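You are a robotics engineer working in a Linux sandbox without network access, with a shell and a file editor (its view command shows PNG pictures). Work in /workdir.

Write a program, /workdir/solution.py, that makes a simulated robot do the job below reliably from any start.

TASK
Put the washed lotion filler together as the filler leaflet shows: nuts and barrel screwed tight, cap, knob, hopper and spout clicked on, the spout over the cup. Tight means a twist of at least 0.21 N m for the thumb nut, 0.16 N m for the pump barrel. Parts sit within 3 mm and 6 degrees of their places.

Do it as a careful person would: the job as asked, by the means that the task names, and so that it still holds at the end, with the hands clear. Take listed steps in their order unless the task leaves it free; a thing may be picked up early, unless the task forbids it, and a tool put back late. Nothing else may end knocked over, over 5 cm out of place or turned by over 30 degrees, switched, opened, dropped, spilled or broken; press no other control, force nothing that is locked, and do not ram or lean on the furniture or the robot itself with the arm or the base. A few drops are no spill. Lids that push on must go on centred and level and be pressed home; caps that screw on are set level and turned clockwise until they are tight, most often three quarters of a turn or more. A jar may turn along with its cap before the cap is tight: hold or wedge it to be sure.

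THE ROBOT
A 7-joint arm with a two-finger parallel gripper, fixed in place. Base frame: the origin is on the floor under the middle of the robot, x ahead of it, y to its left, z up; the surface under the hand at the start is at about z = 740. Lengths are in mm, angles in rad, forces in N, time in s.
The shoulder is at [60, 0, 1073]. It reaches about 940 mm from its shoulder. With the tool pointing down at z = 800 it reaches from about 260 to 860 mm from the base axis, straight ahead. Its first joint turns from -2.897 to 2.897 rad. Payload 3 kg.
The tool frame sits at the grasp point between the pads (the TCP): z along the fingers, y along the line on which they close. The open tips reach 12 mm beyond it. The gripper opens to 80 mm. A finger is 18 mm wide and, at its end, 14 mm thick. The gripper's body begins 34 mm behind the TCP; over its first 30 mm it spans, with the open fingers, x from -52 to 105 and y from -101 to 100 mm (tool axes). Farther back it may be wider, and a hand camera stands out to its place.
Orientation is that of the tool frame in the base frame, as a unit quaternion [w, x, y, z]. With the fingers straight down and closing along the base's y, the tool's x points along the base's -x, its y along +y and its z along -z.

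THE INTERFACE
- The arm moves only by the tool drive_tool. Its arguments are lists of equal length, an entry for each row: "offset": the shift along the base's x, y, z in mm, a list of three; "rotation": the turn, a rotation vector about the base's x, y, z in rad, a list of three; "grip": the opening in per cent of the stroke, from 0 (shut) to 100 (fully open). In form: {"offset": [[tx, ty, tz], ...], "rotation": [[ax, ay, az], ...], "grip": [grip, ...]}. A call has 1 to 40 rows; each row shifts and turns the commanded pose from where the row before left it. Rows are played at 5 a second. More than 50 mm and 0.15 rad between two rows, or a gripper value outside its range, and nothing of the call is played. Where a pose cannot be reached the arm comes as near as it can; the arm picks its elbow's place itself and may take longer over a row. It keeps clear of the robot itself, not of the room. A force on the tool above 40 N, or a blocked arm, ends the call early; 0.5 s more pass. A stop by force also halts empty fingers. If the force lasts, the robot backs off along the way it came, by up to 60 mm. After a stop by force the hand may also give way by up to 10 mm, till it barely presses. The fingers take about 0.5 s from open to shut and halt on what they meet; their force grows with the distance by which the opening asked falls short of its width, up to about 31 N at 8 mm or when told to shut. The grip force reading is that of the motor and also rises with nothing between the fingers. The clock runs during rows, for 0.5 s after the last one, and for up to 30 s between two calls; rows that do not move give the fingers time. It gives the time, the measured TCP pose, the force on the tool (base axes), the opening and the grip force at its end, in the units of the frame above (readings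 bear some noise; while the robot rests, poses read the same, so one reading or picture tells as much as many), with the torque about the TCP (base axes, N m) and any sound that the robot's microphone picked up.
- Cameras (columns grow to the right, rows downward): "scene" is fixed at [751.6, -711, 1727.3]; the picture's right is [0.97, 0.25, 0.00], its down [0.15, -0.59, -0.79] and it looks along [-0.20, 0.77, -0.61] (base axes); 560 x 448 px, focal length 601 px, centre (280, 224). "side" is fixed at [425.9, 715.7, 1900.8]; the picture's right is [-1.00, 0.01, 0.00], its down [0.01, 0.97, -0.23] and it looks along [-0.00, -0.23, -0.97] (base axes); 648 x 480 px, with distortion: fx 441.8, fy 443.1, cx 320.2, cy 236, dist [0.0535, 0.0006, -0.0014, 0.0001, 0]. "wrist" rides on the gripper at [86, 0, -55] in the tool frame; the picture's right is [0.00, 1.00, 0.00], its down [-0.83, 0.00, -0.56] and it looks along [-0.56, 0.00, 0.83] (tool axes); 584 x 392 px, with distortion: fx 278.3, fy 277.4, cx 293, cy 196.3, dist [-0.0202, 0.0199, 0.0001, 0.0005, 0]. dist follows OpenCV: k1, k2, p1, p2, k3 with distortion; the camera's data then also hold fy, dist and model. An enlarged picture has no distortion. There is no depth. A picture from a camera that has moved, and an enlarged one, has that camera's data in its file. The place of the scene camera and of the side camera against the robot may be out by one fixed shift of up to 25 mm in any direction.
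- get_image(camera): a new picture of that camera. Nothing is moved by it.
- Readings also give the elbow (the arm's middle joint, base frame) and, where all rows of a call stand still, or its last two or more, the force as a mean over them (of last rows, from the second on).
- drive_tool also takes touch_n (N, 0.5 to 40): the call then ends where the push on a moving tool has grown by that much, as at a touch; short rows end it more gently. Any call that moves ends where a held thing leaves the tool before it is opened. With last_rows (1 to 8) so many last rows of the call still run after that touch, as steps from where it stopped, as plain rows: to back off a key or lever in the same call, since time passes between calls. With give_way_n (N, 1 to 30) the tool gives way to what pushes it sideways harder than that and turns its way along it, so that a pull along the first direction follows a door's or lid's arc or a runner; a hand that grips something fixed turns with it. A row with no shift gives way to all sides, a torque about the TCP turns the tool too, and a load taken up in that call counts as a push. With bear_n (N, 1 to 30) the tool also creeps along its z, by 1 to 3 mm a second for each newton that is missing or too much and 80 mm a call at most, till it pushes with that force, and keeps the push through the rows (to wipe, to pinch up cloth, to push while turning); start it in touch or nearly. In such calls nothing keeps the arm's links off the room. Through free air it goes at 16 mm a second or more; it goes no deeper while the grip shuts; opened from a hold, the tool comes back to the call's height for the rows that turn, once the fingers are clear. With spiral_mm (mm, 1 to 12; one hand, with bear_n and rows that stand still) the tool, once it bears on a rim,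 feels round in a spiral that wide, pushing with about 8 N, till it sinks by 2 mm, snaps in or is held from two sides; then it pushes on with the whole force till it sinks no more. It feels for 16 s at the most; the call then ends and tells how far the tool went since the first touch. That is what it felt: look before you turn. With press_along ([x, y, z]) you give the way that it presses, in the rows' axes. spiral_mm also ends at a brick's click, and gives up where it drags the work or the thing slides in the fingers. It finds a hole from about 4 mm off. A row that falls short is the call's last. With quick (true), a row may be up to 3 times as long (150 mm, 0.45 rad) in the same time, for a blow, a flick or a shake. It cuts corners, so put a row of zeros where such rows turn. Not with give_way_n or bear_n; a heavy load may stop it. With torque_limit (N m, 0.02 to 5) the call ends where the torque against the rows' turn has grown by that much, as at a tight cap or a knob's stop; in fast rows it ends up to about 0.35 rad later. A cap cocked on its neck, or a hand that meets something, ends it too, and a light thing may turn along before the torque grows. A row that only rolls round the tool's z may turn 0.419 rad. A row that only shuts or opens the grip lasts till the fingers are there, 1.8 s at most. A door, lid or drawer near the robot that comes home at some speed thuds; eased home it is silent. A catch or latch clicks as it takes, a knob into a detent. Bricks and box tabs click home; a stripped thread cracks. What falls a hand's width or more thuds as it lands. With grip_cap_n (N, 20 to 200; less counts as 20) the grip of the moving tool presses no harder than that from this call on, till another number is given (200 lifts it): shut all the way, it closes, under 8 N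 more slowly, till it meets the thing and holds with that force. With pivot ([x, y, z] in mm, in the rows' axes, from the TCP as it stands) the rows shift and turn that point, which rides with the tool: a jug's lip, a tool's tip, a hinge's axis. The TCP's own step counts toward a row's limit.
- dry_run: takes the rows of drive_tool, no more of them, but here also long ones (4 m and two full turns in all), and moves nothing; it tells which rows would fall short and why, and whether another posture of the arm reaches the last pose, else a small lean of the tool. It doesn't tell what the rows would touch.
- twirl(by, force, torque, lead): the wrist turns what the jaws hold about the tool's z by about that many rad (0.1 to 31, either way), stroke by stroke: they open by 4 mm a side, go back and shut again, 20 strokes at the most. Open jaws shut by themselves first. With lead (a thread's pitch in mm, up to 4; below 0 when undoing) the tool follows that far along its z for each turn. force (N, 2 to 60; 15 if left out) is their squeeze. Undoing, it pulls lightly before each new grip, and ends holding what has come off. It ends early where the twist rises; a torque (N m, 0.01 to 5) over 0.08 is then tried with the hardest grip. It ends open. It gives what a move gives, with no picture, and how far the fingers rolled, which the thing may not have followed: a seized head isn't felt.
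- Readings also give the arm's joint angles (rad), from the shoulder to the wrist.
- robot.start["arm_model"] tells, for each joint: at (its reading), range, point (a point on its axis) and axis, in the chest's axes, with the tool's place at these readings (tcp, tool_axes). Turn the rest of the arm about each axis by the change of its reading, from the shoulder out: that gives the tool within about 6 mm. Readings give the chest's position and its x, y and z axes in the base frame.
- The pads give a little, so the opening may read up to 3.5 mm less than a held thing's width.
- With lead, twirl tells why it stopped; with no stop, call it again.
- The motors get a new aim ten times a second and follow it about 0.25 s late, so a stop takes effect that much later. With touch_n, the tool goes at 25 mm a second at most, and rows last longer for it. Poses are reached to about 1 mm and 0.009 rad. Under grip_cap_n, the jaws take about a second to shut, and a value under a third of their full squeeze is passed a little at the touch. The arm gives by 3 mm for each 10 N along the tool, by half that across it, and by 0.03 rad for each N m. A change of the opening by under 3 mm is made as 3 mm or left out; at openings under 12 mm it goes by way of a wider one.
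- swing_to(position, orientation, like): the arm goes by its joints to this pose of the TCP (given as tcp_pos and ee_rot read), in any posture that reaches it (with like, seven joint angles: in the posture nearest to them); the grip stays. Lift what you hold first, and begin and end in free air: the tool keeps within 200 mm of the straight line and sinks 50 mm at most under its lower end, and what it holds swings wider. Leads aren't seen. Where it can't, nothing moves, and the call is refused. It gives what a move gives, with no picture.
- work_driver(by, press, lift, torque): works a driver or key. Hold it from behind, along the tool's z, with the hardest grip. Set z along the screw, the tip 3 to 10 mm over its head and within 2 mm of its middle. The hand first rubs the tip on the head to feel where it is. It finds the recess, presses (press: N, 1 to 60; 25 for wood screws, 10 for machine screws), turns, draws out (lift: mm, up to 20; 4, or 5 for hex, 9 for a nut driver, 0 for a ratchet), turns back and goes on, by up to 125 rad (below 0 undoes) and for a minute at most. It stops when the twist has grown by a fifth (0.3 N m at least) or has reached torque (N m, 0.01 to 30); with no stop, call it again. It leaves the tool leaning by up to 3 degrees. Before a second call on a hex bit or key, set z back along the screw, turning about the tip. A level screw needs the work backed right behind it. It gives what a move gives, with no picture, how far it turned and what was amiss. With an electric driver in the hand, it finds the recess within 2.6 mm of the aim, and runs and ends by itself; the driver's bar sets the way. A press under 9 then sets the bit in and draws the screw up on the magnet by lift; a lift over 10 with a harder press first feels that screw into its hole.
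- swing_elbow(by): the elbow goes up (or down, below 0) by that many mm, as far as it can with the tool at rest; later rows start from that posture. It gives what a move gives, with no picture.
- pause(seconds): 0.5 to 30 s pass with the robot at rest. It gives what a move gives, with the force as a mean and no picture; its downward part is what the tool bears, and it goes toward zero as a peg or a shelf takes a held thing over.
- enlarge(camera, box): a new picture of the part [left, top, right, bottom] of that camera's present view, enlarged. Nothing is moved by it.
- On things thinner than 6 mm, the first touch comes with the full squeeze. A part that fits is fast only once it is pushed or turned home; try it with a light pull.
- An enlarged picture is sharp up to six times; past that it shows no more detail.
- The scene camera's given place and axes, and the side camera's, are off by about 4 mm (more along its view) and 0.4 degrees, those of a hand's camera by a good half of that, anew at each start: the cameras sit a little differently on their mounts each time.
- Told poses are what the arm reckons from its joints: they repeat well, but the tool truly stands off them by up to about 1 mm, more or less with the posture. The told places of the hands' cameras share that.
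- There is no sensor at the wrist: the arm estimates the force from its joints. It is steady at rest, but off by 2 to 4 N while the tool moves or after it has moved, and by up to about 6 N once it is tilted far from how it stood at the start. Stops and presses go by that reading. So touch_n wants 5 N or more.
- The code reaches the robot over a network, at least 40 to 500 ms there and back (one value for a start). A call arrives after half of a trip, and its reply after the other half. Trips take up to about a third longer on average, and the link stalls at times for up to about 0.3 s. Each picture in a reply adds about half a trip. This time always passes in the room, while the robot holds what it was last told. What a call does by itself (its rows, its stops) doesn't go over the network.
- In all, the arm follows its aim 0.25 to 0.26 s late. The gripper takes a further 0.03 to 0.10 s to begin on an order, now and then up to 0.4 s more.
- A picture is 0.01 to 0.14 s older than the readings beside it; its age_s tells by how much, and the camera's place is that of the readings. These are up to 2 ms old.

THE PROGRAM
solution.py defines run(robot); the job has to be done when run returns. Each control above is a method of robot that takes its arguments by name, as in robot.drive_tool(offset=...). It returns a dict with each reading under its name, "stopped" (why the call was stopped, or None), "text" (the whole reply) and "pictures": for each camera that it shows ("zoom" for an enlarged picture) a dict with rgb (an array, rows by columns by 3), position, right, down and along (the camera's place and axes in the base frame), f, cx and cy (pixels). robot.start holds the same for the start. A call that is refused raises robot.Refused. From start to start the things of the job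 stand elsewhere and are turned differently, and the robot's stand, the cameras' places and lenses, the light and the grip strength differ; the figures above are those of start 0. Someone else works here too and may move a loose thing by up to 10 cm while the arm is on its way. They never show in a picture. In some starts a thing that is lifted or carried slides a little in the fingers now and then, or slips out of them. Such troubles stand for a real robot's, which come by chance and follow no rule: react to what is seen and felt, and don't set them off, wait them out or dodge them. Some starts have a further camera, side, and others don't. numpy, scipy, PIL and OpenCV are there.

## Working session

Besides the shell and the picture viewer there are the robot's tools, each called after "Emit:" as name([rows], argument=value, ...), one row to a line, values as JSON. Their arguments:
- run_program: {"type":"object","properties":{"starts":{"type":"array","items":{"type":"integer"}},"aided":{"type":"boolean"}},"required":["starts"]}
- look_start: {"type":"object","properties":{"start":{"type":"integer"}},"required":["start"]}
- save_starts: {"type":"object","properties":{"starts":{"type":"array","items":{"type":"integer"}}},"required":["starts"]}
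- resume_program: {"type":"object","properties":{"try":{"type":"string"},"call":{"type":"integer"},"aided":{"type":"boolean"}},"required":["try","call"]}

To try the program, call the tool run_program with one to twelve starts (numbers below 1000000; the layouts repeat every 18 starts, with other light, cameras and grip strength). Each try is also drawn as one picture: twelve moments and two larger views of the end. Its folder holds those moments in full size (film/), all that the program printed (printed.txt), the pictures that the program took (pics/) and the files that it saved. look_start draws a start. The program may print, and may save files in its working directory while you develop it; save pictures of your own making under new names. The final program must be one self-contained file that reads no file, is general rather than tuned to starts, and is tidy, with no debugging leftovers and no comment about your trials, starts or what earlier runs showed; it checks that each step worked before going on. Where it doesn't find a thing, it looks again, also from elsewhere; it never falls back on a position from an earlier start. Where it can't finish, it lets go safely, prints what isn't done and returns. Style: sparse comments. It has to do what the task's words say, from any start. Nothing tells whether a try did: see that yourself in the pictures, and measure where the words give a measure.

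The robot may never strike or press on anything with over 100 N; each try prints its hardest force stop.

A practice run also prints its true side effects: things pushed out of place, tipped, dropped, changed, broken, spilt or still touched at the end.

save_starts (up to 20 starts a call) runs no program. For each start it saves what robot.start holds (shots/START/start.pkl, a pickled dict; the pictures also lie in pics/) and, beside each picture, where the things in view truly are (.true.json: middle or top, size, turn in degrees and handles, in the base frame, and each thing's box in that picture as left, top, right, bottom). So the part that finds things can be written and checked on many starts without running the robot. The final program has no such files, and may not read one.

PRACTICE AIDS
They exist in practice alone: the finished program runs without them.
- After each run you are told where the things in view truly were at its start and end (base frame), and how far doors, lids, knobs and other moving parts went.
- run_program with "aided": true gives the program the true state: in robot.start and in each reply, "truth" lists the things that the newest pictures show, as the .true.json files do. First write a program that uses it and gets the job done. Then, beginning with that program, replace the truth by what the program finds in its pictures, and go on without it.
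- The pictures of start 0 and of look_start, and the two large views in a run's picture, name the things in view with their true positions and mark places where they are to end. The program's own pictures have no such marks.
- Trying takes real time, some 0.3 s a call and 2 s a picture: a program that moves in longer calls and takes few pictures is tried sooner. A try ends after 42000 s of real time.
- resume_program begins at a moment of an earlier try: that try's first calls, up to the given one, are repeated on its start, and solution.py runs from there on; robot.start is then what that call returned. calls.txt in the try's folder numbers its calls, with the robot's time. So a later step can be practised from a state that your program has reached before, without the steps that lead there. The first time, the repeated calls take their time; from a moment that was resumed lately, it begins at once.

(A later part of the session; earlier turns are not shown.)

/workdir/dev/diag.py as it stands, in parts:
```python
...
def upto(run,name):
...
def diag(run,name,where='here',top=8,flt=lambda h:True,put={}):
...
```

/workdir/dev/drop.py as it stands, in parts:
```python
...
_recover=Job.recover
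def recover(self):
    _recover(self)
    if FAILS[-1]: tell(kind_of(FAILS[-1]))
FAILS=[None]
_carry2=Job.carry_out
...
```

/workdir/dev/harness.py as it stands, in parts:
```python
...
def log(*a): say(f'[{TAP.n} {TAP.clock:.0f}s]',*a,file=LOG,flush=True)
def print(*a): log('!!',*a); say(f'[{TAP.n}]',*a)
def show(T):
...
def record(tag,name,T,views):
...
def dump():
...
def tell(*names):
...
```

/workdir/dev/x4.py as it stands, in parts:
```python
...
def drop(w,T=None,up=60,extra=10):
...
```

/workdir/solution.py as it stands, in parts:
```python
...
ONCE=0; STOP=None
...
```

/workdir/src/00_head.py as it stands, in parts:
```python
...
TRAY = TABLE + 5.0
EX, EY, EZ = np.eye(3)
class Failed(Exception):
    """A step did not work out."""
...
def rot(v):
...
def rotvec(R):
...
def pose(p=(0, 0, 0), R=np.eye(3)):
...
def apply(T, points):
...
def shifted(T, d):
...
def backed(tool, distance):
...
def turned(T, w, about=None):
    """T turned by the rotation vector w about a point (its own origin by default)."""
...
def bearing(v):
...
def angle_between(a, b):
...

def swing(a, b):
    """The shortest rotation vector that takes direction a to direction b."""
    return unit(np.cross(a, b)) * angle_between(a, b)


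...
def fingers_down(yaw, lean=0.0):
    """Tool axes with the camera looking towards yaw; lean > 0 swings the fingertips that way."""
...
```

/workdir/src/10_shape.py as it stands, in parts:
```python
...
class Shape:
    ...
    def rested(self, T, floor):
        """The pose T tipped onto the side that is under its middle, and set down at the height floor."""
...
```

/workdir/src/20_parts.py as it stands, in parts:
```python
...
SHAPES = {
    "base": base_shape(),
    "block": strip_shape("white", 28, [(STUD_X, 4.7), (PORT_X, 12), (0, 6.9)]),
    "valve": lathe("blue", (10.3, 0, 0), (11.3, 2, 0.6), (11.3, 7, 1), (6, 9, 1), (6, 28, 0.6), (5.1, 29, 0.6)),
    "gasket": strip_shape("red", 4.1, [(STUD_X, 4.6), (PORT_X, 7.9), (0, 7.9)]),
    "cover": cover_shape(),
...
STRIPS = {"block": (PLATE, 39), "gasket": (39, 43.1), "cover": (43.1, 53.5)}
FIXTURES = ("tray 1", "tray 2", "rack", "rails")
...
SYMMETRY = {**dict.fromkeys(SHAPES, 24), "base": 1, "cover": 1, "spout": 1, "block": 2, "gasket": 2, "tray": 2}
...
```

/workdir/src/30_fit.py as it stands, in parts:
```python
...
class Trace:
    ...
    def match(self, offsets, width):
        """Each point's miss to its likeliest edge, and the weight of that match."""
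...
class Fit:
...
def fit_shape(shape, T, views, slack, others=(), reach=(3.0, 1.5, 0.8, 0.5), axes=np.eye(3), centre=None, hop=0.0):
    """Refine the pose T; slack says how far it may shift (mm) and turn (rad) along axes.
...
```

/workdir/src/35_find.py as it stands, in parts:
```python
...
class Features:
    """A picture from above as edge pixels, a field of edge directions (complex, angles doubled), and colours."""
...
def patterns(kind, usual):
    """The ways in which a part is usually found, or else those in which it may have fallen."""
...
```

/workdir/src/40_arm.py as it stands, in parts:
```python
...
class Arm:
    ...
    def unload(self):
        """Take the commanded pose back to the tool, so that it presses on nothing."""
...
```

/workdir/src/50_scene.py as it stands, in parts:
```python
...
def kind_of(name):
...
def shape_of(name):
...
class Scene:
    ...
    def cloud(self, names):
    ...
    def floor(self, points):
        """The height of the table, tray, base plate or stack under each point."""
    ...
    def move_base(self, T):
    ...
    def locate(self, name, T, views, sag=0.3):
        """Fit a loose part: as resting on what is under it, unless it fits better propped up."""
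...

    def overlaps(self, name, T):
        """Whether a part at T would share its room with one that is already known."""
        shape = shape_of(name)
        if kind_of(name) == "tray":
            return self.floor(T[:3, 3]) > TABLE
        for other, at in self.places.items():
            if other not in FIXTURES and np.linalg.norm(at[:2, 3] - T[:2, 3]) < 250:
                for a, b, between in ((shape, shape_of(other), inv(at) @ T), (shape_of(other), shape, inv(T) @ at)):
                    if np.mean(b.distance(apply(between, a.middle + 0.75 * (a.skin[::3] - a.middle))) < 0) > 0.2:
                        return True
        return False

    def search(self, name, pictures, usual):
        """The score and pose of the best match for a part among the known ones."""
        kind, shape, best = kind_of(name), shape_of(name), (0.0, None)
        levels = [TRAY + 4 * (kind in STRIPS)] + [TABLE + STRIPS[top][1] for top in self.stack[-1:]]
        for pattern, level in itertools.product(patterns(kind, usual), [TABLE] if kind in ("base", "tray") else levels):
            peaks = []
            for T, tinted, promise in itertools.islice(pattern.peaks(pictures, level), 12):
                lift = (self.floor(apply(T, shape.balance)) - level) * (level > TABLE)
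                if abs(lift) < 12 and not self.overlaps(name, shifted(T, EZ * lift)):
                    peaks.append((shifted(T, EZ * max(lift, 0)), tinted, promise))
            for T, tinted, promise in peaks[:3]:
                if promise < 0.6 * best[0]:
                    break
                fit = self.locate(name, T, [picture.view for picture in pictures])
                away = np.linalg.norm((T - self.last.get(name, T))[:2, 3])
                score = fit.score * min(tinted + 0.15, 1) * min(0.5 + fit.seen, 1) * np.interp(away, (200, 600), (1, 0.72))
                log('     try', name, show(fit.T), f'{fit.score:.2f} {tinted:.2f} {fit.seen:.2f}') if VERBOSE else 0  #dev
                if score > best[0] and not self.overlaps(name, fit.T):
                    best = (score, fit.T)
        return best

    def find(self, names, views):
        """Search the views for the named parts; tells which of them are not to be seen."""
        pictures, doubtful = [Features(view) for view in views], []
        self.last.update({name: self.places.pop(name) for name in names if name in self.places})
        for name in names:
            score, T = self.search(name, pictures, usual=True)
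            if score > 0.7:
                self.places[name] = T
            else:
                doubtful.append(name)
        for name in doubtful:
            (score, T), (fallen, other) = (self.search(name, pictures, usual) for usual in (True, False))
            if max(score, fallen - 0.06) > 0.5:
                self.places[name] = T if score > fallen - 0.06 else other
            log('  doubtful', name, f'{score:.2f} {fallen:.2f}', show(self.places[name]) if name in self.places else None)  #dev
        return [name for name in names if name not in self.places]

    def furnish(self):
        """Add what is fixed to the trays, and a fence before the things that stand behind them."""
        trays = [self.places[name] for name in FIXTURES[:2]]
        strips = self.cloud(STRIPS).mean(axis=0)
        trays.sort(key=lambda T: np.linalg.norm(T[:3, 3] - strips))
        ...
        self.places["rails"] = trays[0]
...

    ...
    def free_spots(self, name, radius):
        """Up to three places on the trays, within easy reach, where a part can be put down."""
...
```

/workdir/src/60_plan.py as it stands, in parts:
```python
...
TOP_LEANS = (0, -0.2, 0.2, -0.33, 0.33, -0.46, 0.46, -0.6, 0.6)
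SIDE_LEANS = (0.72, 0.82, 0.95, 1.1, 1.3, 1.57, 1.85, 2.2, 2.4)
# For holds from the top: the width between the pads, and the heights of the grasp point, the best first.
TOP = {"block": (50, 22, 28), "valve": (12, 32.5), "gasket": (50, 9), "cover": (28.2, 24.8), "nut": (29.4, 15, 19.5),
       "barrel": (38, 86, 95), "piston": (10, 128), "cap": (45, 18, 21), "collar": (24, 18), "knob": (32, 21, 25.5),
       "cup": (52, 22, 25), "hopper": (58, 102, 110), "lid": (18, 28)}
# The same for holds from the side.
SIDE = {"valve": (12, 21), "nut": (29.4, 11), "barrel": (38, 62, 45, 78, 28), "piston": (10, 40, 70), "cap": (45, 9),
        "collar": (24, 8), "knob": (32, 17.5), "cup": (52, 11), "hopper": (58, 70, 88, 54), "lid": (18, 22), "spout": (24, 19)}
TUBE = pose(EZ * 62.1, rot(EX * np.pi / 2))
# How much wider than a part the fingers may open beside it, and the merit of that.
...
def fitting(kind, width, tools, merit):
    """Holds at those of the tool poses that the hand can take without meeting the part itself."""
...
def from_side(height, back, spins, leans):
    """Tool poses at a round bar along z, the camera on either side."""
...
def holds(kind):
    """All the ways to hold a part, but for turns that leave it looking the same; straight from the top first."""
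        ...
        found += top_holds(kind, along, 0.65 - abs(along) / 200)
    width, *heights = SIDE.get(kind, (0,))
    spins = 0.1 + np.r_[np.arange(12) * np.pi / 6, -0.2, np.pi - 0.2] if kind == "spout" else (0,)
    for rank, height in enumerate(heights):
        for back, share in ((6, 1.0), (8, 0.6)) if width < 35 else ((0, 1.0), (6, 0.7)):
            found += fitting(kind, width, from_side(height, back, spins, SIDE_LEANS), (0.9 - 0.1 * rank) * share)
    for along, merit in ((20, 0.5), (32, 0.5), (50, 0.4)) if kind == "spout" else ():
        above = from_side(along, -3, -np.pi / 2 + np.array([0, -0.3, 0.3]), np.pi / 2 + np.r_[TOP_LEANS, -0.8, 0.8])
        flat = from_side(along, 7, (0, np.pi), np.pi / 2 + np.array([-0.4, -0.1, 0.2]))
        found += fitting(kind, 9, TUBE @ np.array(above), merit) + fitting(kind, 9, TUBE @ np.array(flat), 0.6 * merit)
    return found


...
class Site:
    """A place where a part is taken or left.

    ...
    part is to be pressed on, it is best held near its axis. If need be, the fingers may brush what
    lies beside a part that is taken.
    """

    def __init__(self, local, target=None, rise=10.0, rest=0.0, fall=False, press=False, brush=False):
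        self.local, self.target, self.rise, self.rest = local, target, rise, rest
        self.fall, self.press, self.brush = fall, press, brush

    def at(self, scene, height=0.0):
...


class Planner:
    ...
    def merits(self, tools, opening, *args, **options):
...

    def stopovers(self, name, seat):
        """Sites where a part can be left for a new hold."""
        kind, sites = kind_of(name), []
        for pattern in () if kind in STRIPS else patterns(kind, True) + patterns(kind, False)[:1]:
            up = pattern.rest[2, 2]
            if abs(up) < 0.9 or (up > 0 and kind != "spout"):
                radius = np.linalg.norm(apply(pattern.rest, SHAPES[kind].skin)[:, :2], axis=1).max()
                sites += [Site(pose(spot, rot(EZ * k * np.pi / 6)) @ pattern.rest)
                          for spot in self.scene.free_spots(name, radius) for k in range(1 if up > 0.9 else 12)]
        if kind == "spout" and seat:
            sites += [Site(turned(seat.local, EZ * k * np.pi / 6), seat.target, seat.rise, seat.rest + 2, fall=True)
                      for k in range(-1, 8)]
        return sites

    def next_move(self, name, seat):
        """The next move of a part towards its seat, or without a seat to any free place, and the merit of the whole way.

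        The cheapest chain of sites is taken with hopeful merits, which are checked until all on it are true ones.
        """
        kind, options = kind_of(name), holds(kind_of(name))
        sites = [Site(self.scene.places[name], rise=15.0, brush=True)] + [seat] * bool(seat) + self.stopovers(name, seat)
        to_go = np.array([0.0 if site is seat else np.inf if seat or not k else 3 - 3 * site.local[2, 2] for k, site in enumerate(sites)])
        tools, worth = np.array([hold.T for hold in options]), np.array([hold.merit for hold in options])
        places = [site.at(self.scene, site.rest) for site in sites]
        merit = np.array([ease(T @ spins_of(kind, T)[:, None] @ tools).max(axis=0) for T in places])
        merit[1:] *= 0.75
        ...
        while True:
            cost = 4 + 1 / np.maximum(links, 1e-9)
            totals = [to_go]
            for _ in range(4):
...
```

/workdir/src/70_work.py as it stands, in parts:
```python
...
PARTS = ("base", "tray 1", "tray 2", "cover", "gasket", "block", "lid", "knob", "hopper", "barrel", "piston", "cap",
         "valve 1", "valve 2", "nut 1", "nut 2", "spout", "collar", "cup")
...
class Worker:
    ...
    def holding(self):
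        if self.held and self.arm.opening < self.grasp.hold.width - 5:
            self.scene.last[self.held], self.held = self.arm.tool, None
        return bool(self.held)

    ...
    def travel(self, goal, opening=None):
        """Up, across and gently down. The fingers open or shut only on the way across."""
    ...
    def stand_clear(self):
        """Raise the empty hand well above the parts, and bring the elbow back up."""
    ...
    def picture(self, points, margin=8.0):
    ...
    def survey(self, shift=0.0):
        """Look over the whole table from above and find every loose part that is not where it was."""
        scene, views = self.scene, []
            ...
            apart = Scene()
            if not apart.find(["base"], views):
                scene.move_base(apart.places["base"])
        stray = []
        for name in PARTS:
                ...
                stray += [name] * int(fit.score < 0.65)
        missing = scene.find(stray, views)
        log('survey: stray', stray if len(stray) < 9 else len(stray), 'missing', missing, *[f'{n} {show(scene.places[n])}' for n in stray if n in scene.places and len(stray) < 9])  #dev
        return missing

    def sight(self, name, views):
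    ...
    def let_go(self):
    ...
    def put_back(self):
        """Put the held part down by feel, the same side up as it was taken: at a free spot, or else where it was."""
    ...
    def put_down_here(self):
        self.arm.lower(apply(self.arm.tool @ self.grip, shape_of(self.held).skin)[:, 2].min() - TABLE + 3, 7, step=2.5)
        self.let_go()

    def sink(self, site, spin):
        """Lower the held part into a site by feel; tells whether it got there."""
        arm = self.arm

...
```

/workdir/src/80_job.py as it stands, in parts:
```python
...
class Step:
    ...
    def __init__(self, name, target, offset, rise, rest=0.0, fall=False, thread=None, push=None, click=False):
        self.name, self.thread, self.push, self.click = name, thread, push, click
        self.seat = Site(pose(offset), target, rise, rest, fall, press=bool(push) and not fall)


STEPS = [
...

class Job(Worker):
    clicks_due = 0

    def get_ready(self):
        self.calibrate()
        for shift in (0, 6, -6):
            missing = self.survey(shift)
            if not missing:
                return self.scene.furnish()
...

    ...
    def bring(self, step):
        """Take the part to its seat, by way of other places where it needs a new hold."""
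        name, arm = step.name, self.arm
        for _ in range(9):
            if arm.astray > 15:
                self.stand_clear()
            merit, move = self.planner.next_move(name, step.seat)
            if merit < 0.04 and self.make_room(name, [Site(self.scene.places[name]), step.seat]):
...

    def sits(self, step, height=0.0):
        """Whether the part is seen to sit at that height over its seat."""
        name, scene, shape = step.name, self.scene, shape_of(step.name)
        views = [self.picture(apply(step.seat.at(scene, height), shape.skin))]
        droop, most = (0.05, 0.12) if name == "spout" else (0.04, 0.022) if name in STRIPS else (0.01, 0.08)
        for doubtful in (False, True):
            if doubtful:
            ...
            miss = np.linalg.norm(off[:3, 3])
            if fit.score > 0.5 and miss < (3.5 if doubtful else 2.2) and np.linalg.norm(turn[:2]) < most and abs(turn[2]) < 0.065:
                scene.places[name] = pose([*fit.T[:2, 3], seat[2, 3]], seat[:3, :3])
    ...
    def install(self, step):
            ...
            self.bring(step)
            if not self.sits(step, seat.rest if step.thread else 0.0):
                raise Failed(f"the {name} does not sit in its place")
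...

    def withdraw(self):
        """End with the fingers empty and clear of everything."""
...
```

```bash
cd /workdir && python3 - <<'EOF'
import re
def sub(f,a,b):
    s=open(f).read(); assert s.count(a)==1,(f,a,s.count(a)); open(f,'w').write(s.replace(a,b))
f='src/50_scene.py'
sub(f,'''    def overlaps(self, name, T):''','''    def identify(self, name, T, views):
        """The best fit of a part about the middle that it has at T, whichever side is up."""
        kind, shape = kind_of(name), shape_of(name)
        middle, lowest = apply(T, shape.middle), apply(T, shape.skin)[:, 2].min()
        others = [(s, at) for s, at in self.others(name, "rails") if np.linalg.norm(at[:2, 3] - middle[:2]) < 200]
        starts = [T]
        for tip in (0,) if kind in STRIPS else (-3, 0, 3) if kind == "spout" else range(7):
            for yaw in range(1 if SYMMETRY[kind] > 2 and tip % 6 == 0 else 12):
                at = turned(pose(middle - shape.middle), rotvec(rot(EZ * yaw * np.pi / 6) @ rot(EY * tip * np.pi / 6)), middle)
                starts.append(shifted(at, EZ * (lowest - apply(at, shape.skin)[:, 2].min())))
        rough = [fit_shape(shape, at, views, (6, 6, 4, 0.15, 0.15, 0.2), others, (8, 5, 3, 1.5)) for at in starts]
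        rough = rough[:2] + sorted(rough[2:], key=lambda fit: -fit.score)[:4]
        fits = [self.locate(name, at, views, sag=1.5) for at in [T] + [fit.T for fit in rough]]
        log('   identify', *[f'{np.arccos(np.clip(fit.T[2, 2], -1, 1)):.2f}:{fit.score:.2f}' for fit in fits])  #dev
        return max(fits, key=lambda fit: fit.score + (fit.T[2, 2] > 0.9) * (0.2 if fit.score > 0.8 else 0.04))

    def overlaps(self, name, T):''')
sub(f,'''        """The score and pose of the best match for a part among the known ones."""
        kind, shape, best = kind_of(name), shape_of(name), (0.0, None)
''','''        """The scores and poses of the matches for a part among the known ones, the best first."""
        kind, shape, matches = kind_of(name), shape_of(name), [(0.0, None)]
''')
sub(f,'''                if promise < 0.6 * best[0]:''','''                if promise < 0.6 * matches[0][0]:''')
sub(f,'''                if score > best[0] and not self.overlaps(name, fit.T):
                    best = (score, fit.T)
        return best
''','''                if not self.overlaps(name, fit.T):
                    matches = sorted(matches + [(score - 0.06 * (not usual), fit.T)], key=lambda match: -match[0])
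        return matches
''')
s=open(f).read(); a=s.index('    def find(self'); b=s.index('    def furnish')
s=s[:a]+'''    def find(self, names, views):
        """Search the views for the named parts; tells for each the poses that are worth a closer look."""
        pictures, leads = [Features(view) for view in views], {}
        self.last.update({name: self.places.pop(name) for name in names if name in self.places})
        for name in names:
            score, T = self.search(name, pictures, usual=True)[0]
            if score > 0.7:
                self.places[name], leads[name] = T, [T]
        for name in [name for name in names if name not in leads]:
            matches = sorted(self.search(name, pictures, True) + self.search(name, pictures, False), key=lambda match: -match[0])
            leads[name] = [T for score, T in matches if score > 0.3]
            if matches[0][0] > 0.5:
                self.places[name] = matches[0][1]
            log('  doubtful', name, *[f'{score:.2f} {show(T)} |' for score, T in matches[:3] if T is not None])  #dev
        return leads

'''+s[b:]
open(f,'w').write(s)

f='src/70_work.py'
sub(f,'self.scene.last[self.held], self.held = self.arm.tool, None','self.scene.last[self.held], self.held = self.arm.tool @ self.grip, None')
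sub(f,'''        """Look over the whole table from above and find every loose part that is not where it was."""''','''        """Look over the whole table from above; tells where each loose part may be that is not where it was."""''')
sub(f,'''            if not apart.find(["base"], views):
                scene.move_base(apart.places["base"])
''','''            apart.find(["base"], views)
            scene.move_base(apart.places.get("base", scene.places["base"]))
''')
sub(f,'''        missing = scene.find(stray, views)
        log('survey: stray', stray if len(stray) < 9 else len(stray), 'missing', missing, *[f'{n} {show(scene.places[n])}' for n in stray if n in scene.places and len(stray) < 9])  #dev
        return missing
''','''        leads = scene.find(stray, views)
        log('survey: stray', stray if len(stray) < 9 else len(stray), 'missing', [n for n in stray if n not in scene.places], *[f'{n} {show(scene.places[n])}' for n in stray if n in scene.places and len(stray) < 9])  #dev
        return leads

    def look_round(self, name):
        """Views of a part from up to three sides, with the fingers higher than it could stand."""
        points, views = self.scene.cloud([name]), []
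        foot = np.r_[points[:, :2].mean(axis=0), points[:, 2].min()]
        tall = min(np.ptp(shape_of(name).skin, axis=0).max(), 135)
        for yaws in np.split(bearing(foot) - self.arm.chain.range[6].mean() + np.linspace(-2.3, 2.3, 12), 3):
            tools = [backed(pose(foot, fingers_down(yaw, lean)), tall + back)
                     for back in (45, 100, 160) for lean in (0, 0.3, -0.3) for yaw in yaws]
            merit = self.planner.merits(tools, 80, [name], watch=points[::7], need=12) * np.repeat([1, 0.7, 0.5], 12)
            if merit.any():
                self.travel(tools[int(np.argmax(merit))], 80)
                views.append(self.picture(points, 25))
        return views

    def examine(self, name, leads):
        """Find out from close by at which of the leads a part is and how it lies; gives the views that show it."""
        scene, best, shown, tried = self.scene, Fit(None, 0.58, 0.0), [], [np.zeros(3)]
        for T in leads:
            middle = apply(T, shape_of(name).middle)
            if best.score < 0.72 and len(tried) < 6 and np.linalg.norm(np.array(tried) - middle, axis=1).min() > 10:
                tried.append(middle)
                scene.places[name] = T
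                views = self.look_round(name)
                fit = scene.identify(name, T, views)
                log('  examine', name, T[:3, 3], len(views), 'views:', show(fit.T), f'score {fit.score:.2f} seen {fit.seen:.2f}', 'overlaps' * scene.overlaps(name, fit.T)); record('fit', name, fit.T, views); tell(kind_of(name))  #dev
                if fit.score > best.score:
                    best, shown = fit, views
        scene.places.pop(name, None)
        if shown:
            scene.places[name] = best.T
        return shown
''')

f='src/60_plan.py'
sub(f,'''SIDE_LEANS = (0.72, 0.82, 0.95, 1.1, 1.3, 1.57, 1.85, 2.2, 2.4)''','''SIDE_LEANS = (0.72, 0.82, 0.95, 1.1, 1.3, 1.57, 1.85, 2.2, 2.4, 2.65)''')
sub(f,'''# The same for holds from the side.
SIDE = {"valve": (12, 21), "nut": (29.4, 11), "barrel": (38, 62, 45, 78, 28), "piston": (10, 40, 70), "cap": (45, 9),
        "collar": (24, 8), "knob": (32, 17.5), "cup": (52, 11), "hopper": (58, 70, 88, 54), "lid": (18, 22), "spout": (24, 19)}
''','''# The same for holds from the side, and for those by a rim.
SIDE = {"valve": (12, 21), "nut": (29.4, 11, 8), "barrel": (38, 62, 45, 78, 28), "piston": (10, 40, 70), "cap": (45, 9, 6, 12),
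        "collar": (24, 8, 5, 11), "knob": (32, 17.5, 14), "cup": (52, 11, 7, 15), "hopper": (58, 70, 88, 54), "lid": (18, 22),
        "spout": (24, 19)}
RIM = {"valve": (22.6, 4.5), "lid": (59, 8.5)}
''')
sub(f,'''    width, *heights = SIDE.get(kind, (0,))
    spins = 0.1 + np.r_[np.arange(12) * np.pi / 6, -0.2, np.pi - 0.2] if kind == "spout" else (0,)
    for rank, height in enumerate(heights):
        for back, share in ((6, 1.0), (8, 0.6)) if width < 35 else ((0, 1.0), (6, 0.7)):
            found += fitting(kind, width, from_side(height, back, spins, SIDE_LEANS), (0.9 - 0.1 * rank) * share)
''','''    spins = 0.1 + np.r_[np.arange(12) * np.pi / 6, -0.2, np.pi - 0.2] if kind == "spout" else (0,)
    for table, merit in ((SIDE, 0.9), (RIM, 0.5)):
        width, *heights = table.get(kind, (0,))
        for rank, height in enumerate(heights):
            for back, share in ((6, 1.0), (8, 0.6)) if width < 35 else ((0, 1.0), (6, 0.7)):
                found += fitting(kind, width, from_side(height, back, spins, SIDE_LEANS), (merit - 0.1 * rank) * share)
''')
sub(f,'''    lies beside a part that is taken.
    """

    def __init__(self, local, target=None, rise=10.0, rest=0.0, fall=False, press=False, brush=False):
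        self.local, self.target, self.rise, self.rest = local, target, rise, rest
        self.fall, self.press, self.brush = fall, press, brush
''','''    lies beside a part that is taken. Where the part topples, the plan ends at the cost still to go.
    """

    def __init__(self, local, target=None, rise=10.0, rest=0.0, fall=False, press=False, brush=False, to_go=np.inf):
        self.local, self.target, self.rise, self.rest = local, target, rise, rest
        self.fall, self.press, self.brush, self.to_go = fall, press, brush, to_go
''')
s=open(f).read(); a=s.index('    def stopovers(self'); b=s.index('    def next_move')
s=s[:a]+'''    def stopovers(self, name, seat):
        """Sites where a part can be left for a new hold; a fallen one may be left at a tilt to topple towards upright."""
        kind, shape, now, sites = kind_of(name), shape_of(name), tilt_of(self.scene.places[name]), []

        def spread(rest, **options):
            radius = np.linalg.norm(apply(rest, shape.skin)[:, :2], axis=1).max() + 10 * bool(options)
            return [Site(pose(spot, rot(EZ * k * np.pi / 6)) @ rest, **options)
                    for spot in self.scene.free_spots(name, radius) for k in range(1 if abs(rest[2, 2]) > 0.99 else 12)]

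        for pattern in () if kind in STRIPS else patterns(kind, True) + patterns(kind, False):
            tilt = tilt_of(pattern.rest)
            if tilt < max(2.6, now + 0.3) and (tilt > 0.3 or kind != "spout"):
                sites += spread(pattern.rest)
        for tilt in (0.35, 0.55, 0.7, 1.65, 1.85) if seat and kind not in STRIPS and len(patterns(kind, True)) == 1 else ():
            T = turned(pose(-shape.middle), EY * tilt, np.zeros(3))
            after = tilt_of(shape.rested(T, 0.0))
            if after < now - 0.7:
                T = shifted(T, -EZ * apply(T, shape.skin)[:, 2].min())
                sites += spread(T, rest=4.0, fall=True, to_go=8 + 12 * after + 10 * abs(tilt - after))
        if kind == "spout" and seat:
            sites += [Site(turned(seat.local, EZ * k * np.pi / 6), seat.target, seat.rise, seat.rest + 2, fall=True)
                      for k in range(-1, 8)]
        return sites

'''+s[b:]
open(f,'w').write(s)
sub(f,'''np.inf if seat or not k else 3 - 3 * site.local[2, 2] for k, site in enumerate(sites)])''','''site.to_go if seat or not k else 3 - 3 * site.local[2, 2]
                          for k, site in enumerate(sites)])''')
sub(f,'''            cost = 4 + 1 / np.maximum(links, 1e-9)
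''','''            cost = np.where(to_go[:, None] < np.inf, np.inf, 4 + 1 / np.maximum(links, 1e-9))
''')
sub('src/00_head.py','''def swing(a, b):''','''def tilt_of(T):
    return angle_between(T[:3, 2], EZ)


def swing(a, b):''')

f='src/80_job.py'
sub(f,'''        self.seat = Site(pose(offset), target, rise, rest, fall, press=bool(push) and not fall)
''','''        self.seat = Site(pose(offset), target, rise, rest, fall, press=bool(push) and not fall)
        self.loose = rest if thread else 0.0
''')
sub(f,'''class Job(Worker):
''','''# Each new survey looks from places that are shifted by so many degrees.
SHIFTS = (0, 6, -6, 3, -3, 0)


class Job(Worker):
''')
sub(f,''']


# Each new survey''',''']
# Each new survey''')
sub(f,'''        for shift in (0, 6, -6):
            missing = self.survey(shift)
            if not missing:''','''        for shift in SHIFTS[:3]:
            self.survey(shift)
            missing = [name for name in PARTS if name not in self.scene.places]
            if not missing:''')
sub(f,'''        for _ in range(9):
            if arm.astray > 15:''','''        for _ in range(9):
            if name not in self.scene.places:
                raise Failed(f"the {name} is not to be seen")
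            if arm.astray > 15:''')
sub(f,'''                    self.let_go()
                    continue
''','''                    self.let_go()
                    if site.to_go < np.inf:
                        self.examine(name, [shape_of(name).rested(self.scene.places[name], TRAY)])
                    continue
''')
sub(f,'''    def sits(self, step, height=0.0):''','''    def sits(self, step, height=0.0, views=None):''')
sub(f,'''        views = [self.picture(apply(step.seat.at(scene, height), shape.skin))]
        droop, most = (0.05, 0.12) if name == "spout" else (0.04, 0.022) if name in STRIPS else (0.01, 0.08)
''','''        views = views or [self.picture(apply(step.seat.at(scene, height), shape.skin))]
        droop, most = (0.05, 0.12) if name == "spout" else (0.04, (0.05, 0.022)) if name in STRIPS else (0.01, 0.08)
''')
sub(f,'np.linalg.norm(turn[:2]) < most and','np.linalg.norm(turn[:2] / most) < 1 and')
sub(f,'if not self.sits(step, seat.rest if step.thread else 0.0):','if not self.sits(step, step.loose):')
s=open(f).read(); a=s.index('    def recover(self'); b=s.index('    def withdraw')
s=s[:a]+'''    def recover(self, step, shift):
        """Put down what is in the fingers, look the table over again, and see how the parts in doubt lie."""
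        name, scene = step.name, self.scene
        self.arm.unload()
        if self.holding():
            self.put_back()
        self.stand_clear()
        leads = self.survey(shift)
        own = leads.pop(name, [scene.places.get(name)])
        for other, poses in leads.items():
            if other not in ("base", *FIXTURES):
                self.examine(other, poses)
        if name not in scene.built:
            seat, last = step.seat.at(scene, step.loose), scene.last.get(name, *own[:1])
            near = np.linalg.norm((last - seat)[:2, 3]) < 100
            views = self.examine(name, own[:1] + [seat] * near + own[1:3] + [shape_of(name).rested(last, scene.floor(last[:3, 3]))])
            if views and np.linalg.norm((scene.places[name] - seat)[:3, 3]) < 4 and self.sits(step, step.loose, views):
                scene.built.append(name)

    def carry_out(self, step):
        self.clicks_due = self.arm.clicks + step.click
        for shift in (None, *SHIFTS):
            try:
                if shift is not None:
                    self.recover(step, shift)
                return self.install(step)
            except Failed as why:
                print(f"{step.name}: {why}")
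                if ONCE: raise  #dev
        raise Failed(f"gave up on the {step.name}")

'''+s[b:]
open(f,'w').write(s)
f='dev/drop.py'
sub(f,'''def recover(self):
    _recover(self)
    if FAILS[-1]: tell(kind_of(FAILS[-1]))
''','''def recover(self,*a):
    _recover(self,*a)
''')
EOF
export OMP_NUM_THREADS=1
cat > /tmp/t1.py <<'EOF'
exec(open('/workdir/dev/diag.py').read())
for k in TOP:
    if k in STRIPS: continue
    print(k,len(holds(k)),[round(tilt_of(p.rest),2) for p in patterns(k,True)+patterns(k,False)],SHAPES[k].balance,[(t,round(tilt_of(SHAPES[k].rested(turned(pose(-SHAPES[k].middle),EY*t,np.zeros(3)),0.)),2)) for t in (.35,.55,.7,1.65,1.85)])
EOF
python3 /tmp/t1.py
```

```text
valve 77 [0.0, 1.83, 3.14] [-0.   -0.   10.37] [(0.35, 0.0), (0.55, 0.0), (0.7, 0.0), (1.65, 1.83), (1.85, 1.83)]
nut 98 [0.0, 1.57, 3.14] [-0.   -0.    8.91] [(0.35, 0.0), (0.55, 0.0), (0.7, 0.0), (1.65, 1.57), (1.85, 1.57)]
barrel 106 [0.0, 1.57, 3.14] [-0.   -0.   49.43] [(0.35, 0.0), (0.55, 1.57), (0.7, 1.57), (1.65, 1.57), (1.85, 1.57)]
piston 67 [0.0, 1.65, 3.14] [ 0.   -0.   61.54] [(0.35, 1.65), (0.55, 1.65), (0.7, 1.65), (1.65, 1.65), (1.85, 1.65)]
cap 138 [0.0, 1.57, 3.14] [-0.   -0.   11.55] [(0.35, 0.0), (0.55, 0.0), (0.7, 0.0), (1.65, 1.57), (1.85, 2.3)]
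collar 129 [0.0, 1.57, 3.14] [-0.    0.    8.05] [(0.35, 0.0), (0.55, 0.0), (0.7, 0.0), (1.65, 1.57), (1.85, 1.57)]
knob 98 [0.0, 1.57, 3.14] [ 0. -0. 15.] [(0.35, 0.0), (0.55, 0.0), (0.7, 1.09), (1.65, 1.57), (1.85, 1.57)]
cup 138 [0.0, 1.55, 3.14] [-0. -0. 11.] [(0.35, 0.0), (0.55, 0.0), (0.7, 0.0), (1.65, 1.55), (1.85, 1.55)]
hopper 54 [0.0, 1.57, 3.14] [-0.   -0.   50.46] [(0.35, 1.27), (0.55, 1.27), (0.7, 1.27), (1.65, 1.57), (1.85, 1.57)]
lid 69 [0.0, 2.39, 3.14] [-0.   -0.   15.16] [(0.35, 0.0), (0.55, 0.0), (0.7, 0.0), (1.65, 2.39), (1.85, 2.39)]
```

```bash
cd /workdir && python3 - <<'EOF'
def sub(f,a,b):
    s=open(f).read(); assert s.count(a)==1,(f,a,s.count(a)); open(f,'w').write(s.replace(a,b))
sub('src/60_plan.py','(0.35, 0.55, 0.7, 1.65, 1.85)','(0.35, 0.55, 0.7, 0.95, 1.65, 1.85)')
sub('src/70_work.py','''                tried.append(middle)
                scene.places[name] = T
''','''                tried.append(middle)
                scene.places[name] = T
                scene.last.setdefault(name, T)
''')
EOF
cat > dev/falltest.py <<'EOF'
__name__='x'; exec(open('/workdir/dev/diag.py').read())
opt=dict(a.split('=') for a in sys.argv[1:]); rng=np.random.default_rng(int(opt.get('seed',0))); kinds=opt.get('kinds','valve 1,valve 2,nut 1,nut 2,barrel,piston,cap,collar,knob,cup,spout,hopper,lid').split(',')
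def fallen(sc,st,pat):
    name=st.name; old=sc.places.pop(name); shape=shape_of(name); P=sc.cloud([n for n in sc.places if n!='base']); seat=st.seat.at(sc)
    for _ in range(500):
        s=rng.choice([0,1,rng.random(),rng.random()]); p=old[:3,3]*(1-s)+seat[:3,3]*s+rng.normal(0,40,3)
        T=pose(p,rot(EZ*rng.uniform(0,7)))@pat.rest; skin=apply(T,shape.skin); fl=sc.floor(skin)
        if np.ptp(fl)>0: continue
        T=shape.rested(T,fl[0]); skin=apply(T,shape.skin); Q=np.vstack([P,sc.fence]); Q=Q[Q[:,2]>fl[0]+2]
        if cKDTree(Q[:,:2]).query(skin[:,:2])[0].min()>2: sc.places[name]=T; return fl[0]
res={}
for rep in range(int(opt.get('n',2))):
  for name in kinds:
    for pat in (patterns(kind_of(name),True)+patterns(kind_of(name),False))[1:]:
        if tilt_of(pat.rest)>3 and kind_of(name) in('valve','piston','lid'): continue
        run=list(S)[rng.integers(len(S))]; arm,sc,pl,st=upto(run,name); out=[]; t0=time.time(); fl=fallen(sc,st,pat); start=sc.places[name].copy()
        def log(tag,name,merit,where=None,hold=None): out.append(f'{name} 0' if hold is None else f'{name} {merit[6:]} {where[:9]} l{hold[1]}')
        job=Job.__new__(Job); job.arm,job.scene,job.planner=arm,sc,pl
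        def carry(name,first,site,last): sc.places[name]=site.at(sc)@last.spin; out[-1]+=f' t{tilt_of(sc.places[name]):.2f}'; return True
        job.carry=carry; job.let_go=lambda:0; job.stand_clear=lambda:0; job.press=lambda f:0; job.examine=lambda n,l:sc.places.update({n:l[0]})
        try: job.bring(st); ok=1
        except Failed: ok=0; pickle.dump((run,name,start),open(f'/tmp/fall_{name[:4]}_{rep}_{tilt_of(pat.rest):.0f}.pkl','wb'))
        res.setdefault((kind_of(name),round(tilt_of(pat.rest),1)),[]).append(ok)
        print('ok  ' if ok else 'FAIL',rep,name,f'{tilt_of(pat.rest):.1f} floor {fl:.0f} r {np.linalg.norm(start[:2,3]):.0f} {time.time()-t0:.0f}s',' | '.join(out),flush=True)
print(res)
EOF
export OMP_NUM_THREADS=1; (python3 dev/falltest.py seed=1 n=2 > /tmp/f1.txt 2>&1 &  python3 dev/falltest.py seed=2 n=2 > /tmp/f2.txt 2>&1; wait); cut -c1-170 /tmp/f1.txt | head -50; grep FAIL /tmp/f2.txt | cut -c1-150
```

```text
Traceback (most recent call last):
  File "/workdir/dev/falltest.py", line 21, in <module>
    try: job.bring(st); ok=1
         ~~~~~~~~~^^^^
  File "/workdir/src/80_job.py", line 75, in bring
    merit, move = self.planner.next_move(name, step.seat)
                  ~~~~~~~~~~~~~~~~~~~~~~^^^^^^^^^^^^^^^^^
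  File "/workdir/src/60_plan.py", line 276, in next_move
    sites = [Site(self.scene.places[name], rise=15.0, brush=True)] + [seat] * bool(seat) + self.stopovers(name, seat)
                                                                                           ~~~~~~~~~~~~~~^^^^^^^^^^^^
  File "/workdir/src/60_plan.py", line 264, in stopovers
    sites += spread(T, rest=4.0, fall=True, to_go=8 + 12 * after + 10 * abs(tilt - after))
             ~~~~~~^^^^^^^^^^^^^^^^^^^^^^^^^^^^^^^^^^^^^^^^^^^^^^^^^^^^^^^^^^^^^^^^^^^^^^^
TypeError: Planner.stopovers.<locals>.spread() got multiple values for argument 'rest'
```

```bash
cd /workdir && python3 - <<'EOF'
def sub(f,a,b):
    s=open(f).read(); assert s.count(a)==1,(f,a,s.count(a)); open(f,'w').write(s.replace(a,b))
sub('src/60_plan.py','''        def spread(rest, **options):
            radius = np.linalg.norm(apply(rest, shape.skin)[:, :2], axis=1).max() + 10 * bool(options)
            return [Site(pose(spot, rot(EZ * k * np.pi / 6)) @ rest, **options)
                    for spot in self.scene.free_spots(name, radius) for k in range(1 if abs(rest[2, 2]) > 0.99 else 12)]
''','''        def spread(T, **options):
            radius = np.linalg.norm(apply(T, shape.skin)[:, :2], axis=1).max() + 10 * bool(options)
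            return [Site(pose(spot, rot(EZ * k * np.pi / 6)) @ T, **options)
                    for spot in self.scene.free_spots(name, radius) for k in range(1 if abs(T[2, 2]) > 0.99 else 12)]
''')
EOF
export OMP_NUM_THREADS=1; (timeout 550 python3 dev/falltest.py seed=1 n=2 > /tmp/f1.txt 2>&1 & timeout 550 python3 dev/falltest.py seed=2 n=2 > /tmp/f2.txt 2>&1; wait); cut -c1-170 /tmp/f1.txt | head -50; grep FAIL /tmp/f2.txt | cut -c1-150
```

```text
ok   0 valve 1 1.8 floor 751 r 605 3s valve 1 0.04 via None  l1.57 t0.70 | valve 1 0.52 seat l0.0 t0.00
ok   0 valve 2 1.8 floor 745 r 542 2s valve 2 0.05 via None  l1.57 t0.70 | valve 2 0.52 seat l0.0 t0.00
ok   0 nut 1 1.6 floor 740 r 605 2s nut 1 0.09 via None  l1.57 t1.57 | nut 1 0.20 seat l0.95 t0.00
FAIL 0 nut 1 3.1 floor 740 r 717 1s nut 1 0
ok   0 nut 2 1.6 floor 740 r 576 1s nut 2 0.08 via None  l1.57 t1.57 | nut 2 0.34 seat l1.1 t0.00
ok   0 nut 2 3.1 floor 794 r 637 3s nut 2 0.03 via None  l2.65 t1.85 | nut 2 0.34 seat l1.1 t0.00
ok   0 barrel 1.6 floor 740 r 561 1s barrel 0.10 via None  l1.57 t1.57 | barrel 0.32 seat l1.1 t0.00
ok   0 barrel 3.1 floor 745 r 679 1s barrel 0.09 via None  l2.2 t1.57 | barrel 0.32 seat l1.1 t0.00
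ok   0 piston 1.7 floor 745 r 580 4s piston 0.07 via None  l1.57 t1.65 | piston 0.10 via None  l1.3 t0.00 | piston 0.47 seat l0.0 t0.00
ok   0 cap 1.6 floor 745 r 586 0s cap 0.32 seat l1.1 t0.00
ok   0 cap 3.1 floor 745 r 476 4s cap 0.02 via None  l2.65 t3.14 | cap 0.03 via None  l2.65 t1.65 | cap 0.28 seat l1.3 t0.00
ok   0 collar 1.6 floor 745 r 625 1s collar 0.11 seat l1.3 t0.00
ok   0 collar 3.1 floor 745 r 654 4s collar 0.03 via None  l2.65 t1.85 | collar 0.11 seat l1.3 t0.00
FAIL 0 knob 1.6 floor 751 r 487 1s knob 0
ok   0 knob 3.1 floor 745 r 501 3s knob 0.03 via None  l2.65 t1.85 | knob 0.35 seat l0.82 t0.00
ok   0 cup 1.6 floor 745 r 531 3s cup 0.07 via None  l1.3 t1.55 | cup 0.12 seat l0.6 t0.00
ok   0 cup 3.1 floor 751 r 541 6s cup 0.03 via None  l2.65 t1.65 | cup 0.09 via None  l1.57 t1.55 | cup 0.16 seat l0.6 t0.00
ok   0 spout 1.6 floor 745 r 542 12s spout 0.03 via None  l1.57 t1.57 | spout 0.03 via cover l1.1 t0.00 | spout 0.06 via cover l0.36 t0.00 | spout 0.15 seat l0.82 t0.00
ok   0 spout 1.6 floor 745 r 572 2s spout 0.03 via None  l1.57 t1.57 | spout 0.08 via cover l0.82 t0.00 | spout 0.18 seat l0.82 t0.00
ok   0 hopper 1.6 floor 745 r 660 0s hopper 0.17 seat l0.95 t0.00
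ok   0 hopper 3.1 floor 740 r 728 1s hopper 0.04 via None  l1.85 t1.57 | hopper 0.21 seat l1.1 t0.00
ok   0 lid 2.4 floor 745 r 649 1s lid 0.04 via None  l1.85 t0.95 | lid 1.00 seat l0.0 t0.00
ok   1 valve 1 1.8 floor 740 r 531 11s valve 1 0.01 via None  l2.4 t1.83 | valve 1 0.04 via None  l1.85 t1.83 | valve 1 0.05 via None  l1.57 t0.55 | valve 1 0.52 seat l0.
ok   1 valve 2 1.8 floor 745 r 715 3s valve 2 0.01 via None  l1.85 t1.83 | valve 2 0.05 via None  l1.1 t0.70 | valve 2 0.52 seat l0.0 t0.00
ok   1 nut 1 1.6 floor 740 r 570 3s nut 1 0.07 via None  l1.85 t1.57 | nut 1 0.16 seat l1.1 t0.00
ok   1 nut 1 3.1 floor 740 r 629 4s nut 1 0.02 via None  l2.65 t3.14 | nut 1 0.03 via None  l2.65 t1.85 | nut 1 0.26 seat l0.95 t0.00
ok   1 nut 2 1.6 floor 751 r 485 1s nut 2 0.08 via None  l1.57 t1.57 | nut 2 0.34 seat l0.82 t0.00
ok   1 nut 2 3.1 floor 751 r 507 3s nut 2 0.01 via None  l2.65 t3.14 | nut 2 0.03 via None  l2.65 t1.85 | nut 2 0.33 seat l0.95 t0.00
ok   1 barrel 1.6 floor 751 r 595 1s barrel 0.09 via None  l1.57 t1.57 | barrel 0.32 seat l1.1 t0.00
ok   1 barrel 3.1 floor 740 r 552 2s barrel 0.05 via None  l2.65 t3.14 | barrel 0.09 via None  l1.85 t1.57 | barrel 0.33 seat l1.1 t0.00
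ok   1 piston 1.7 floor 745 r 641 5s piston 0.06 via None  l1.57 t1.65 | piston 0.10 via None  l1.3 t0.00 | piston 0.47 seat l0.0 t0.00
ok   1 cap 1.6 floor 745 r 606 1s cap 0.07 via None  l1.3 t1.57 | cap 0.32 seat l1.1 t0.00
ok   1 cap 3.1 floor 745 r 627 2s cap 0.03 via None  l2.65 t1.65 | cap 0.31 seat l1.1 t0.00
ok   1 collar 1.6 floor 745 r 566 1s collar 0.12 seat l0.95 t0.00
ok   1 collar 3.1 floor 740 r 585 4s collar 0.01 via None  l2.65 t3.14 | collar 0.03 via None  l2.65 t1.85 | collar 0.14 seat l0.95 t0.00
ok   1 knob 1.6 floor 745 r 568 0s knob 0.28 seat l1.1 t0.00
ok   1 knob 3.1 floor 745 r 645 3s knob 0.03 via None  l2.4 t1.85 | knob 0.35 seat l0.82 t0.00
ok   1 cup 1.6 floor 745 r 528 3s cup 0.07 via None  l1.57 t1.55 | cup 0.12 seat l0.6 t0.00
ok   1 cup 3.1 floor 745 r 493 6s cup 0.03 via None  l2.65 t1.65 | cup 0.11 via None  l1.57 t1.55 | cup 0.24 seat l0.6 t0.00
ok   1 spout 1.6 floor 745 r 687 7s spout 0.02 via cover l1.1 t0.00 | spout 0.04 via cover l0.82 t0.00 | spout 0.07 seat l0.2 t0.00
ok   1 spout 1.6 floor 745 r 700 2s spout 0.08 seat l0.72 t0.00
FAIL 1 hopper 1.6 floor 740 r 731 0s hopper 0
ok   1 hopper 3.1 floor 745 r 725 1s hopper 0.09 via None  l1.85 t1.57 | hopper 0.28 seat l0.6 t0.00
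FAIL 1 lid 2.4 floor 740 r 691 0s lid 0
{('valve', 1.8): [1, 1, 1, 1], ('nut', 1.6): [1, 1, 1, 1], ('nut', 3.1): [0, 1, 1, 1], ('barrel', 1.6): [1, 1], ('barrel', 3.1): [1, 1], ('piston', 1.7): [1, 1], ('cap', 
FAIL 0 cup 1.6 floor 751 r 540 1s cup 0
```

```bash
cd /workdir && python3 dev/build.py drop
```

```text
2206 lines
```

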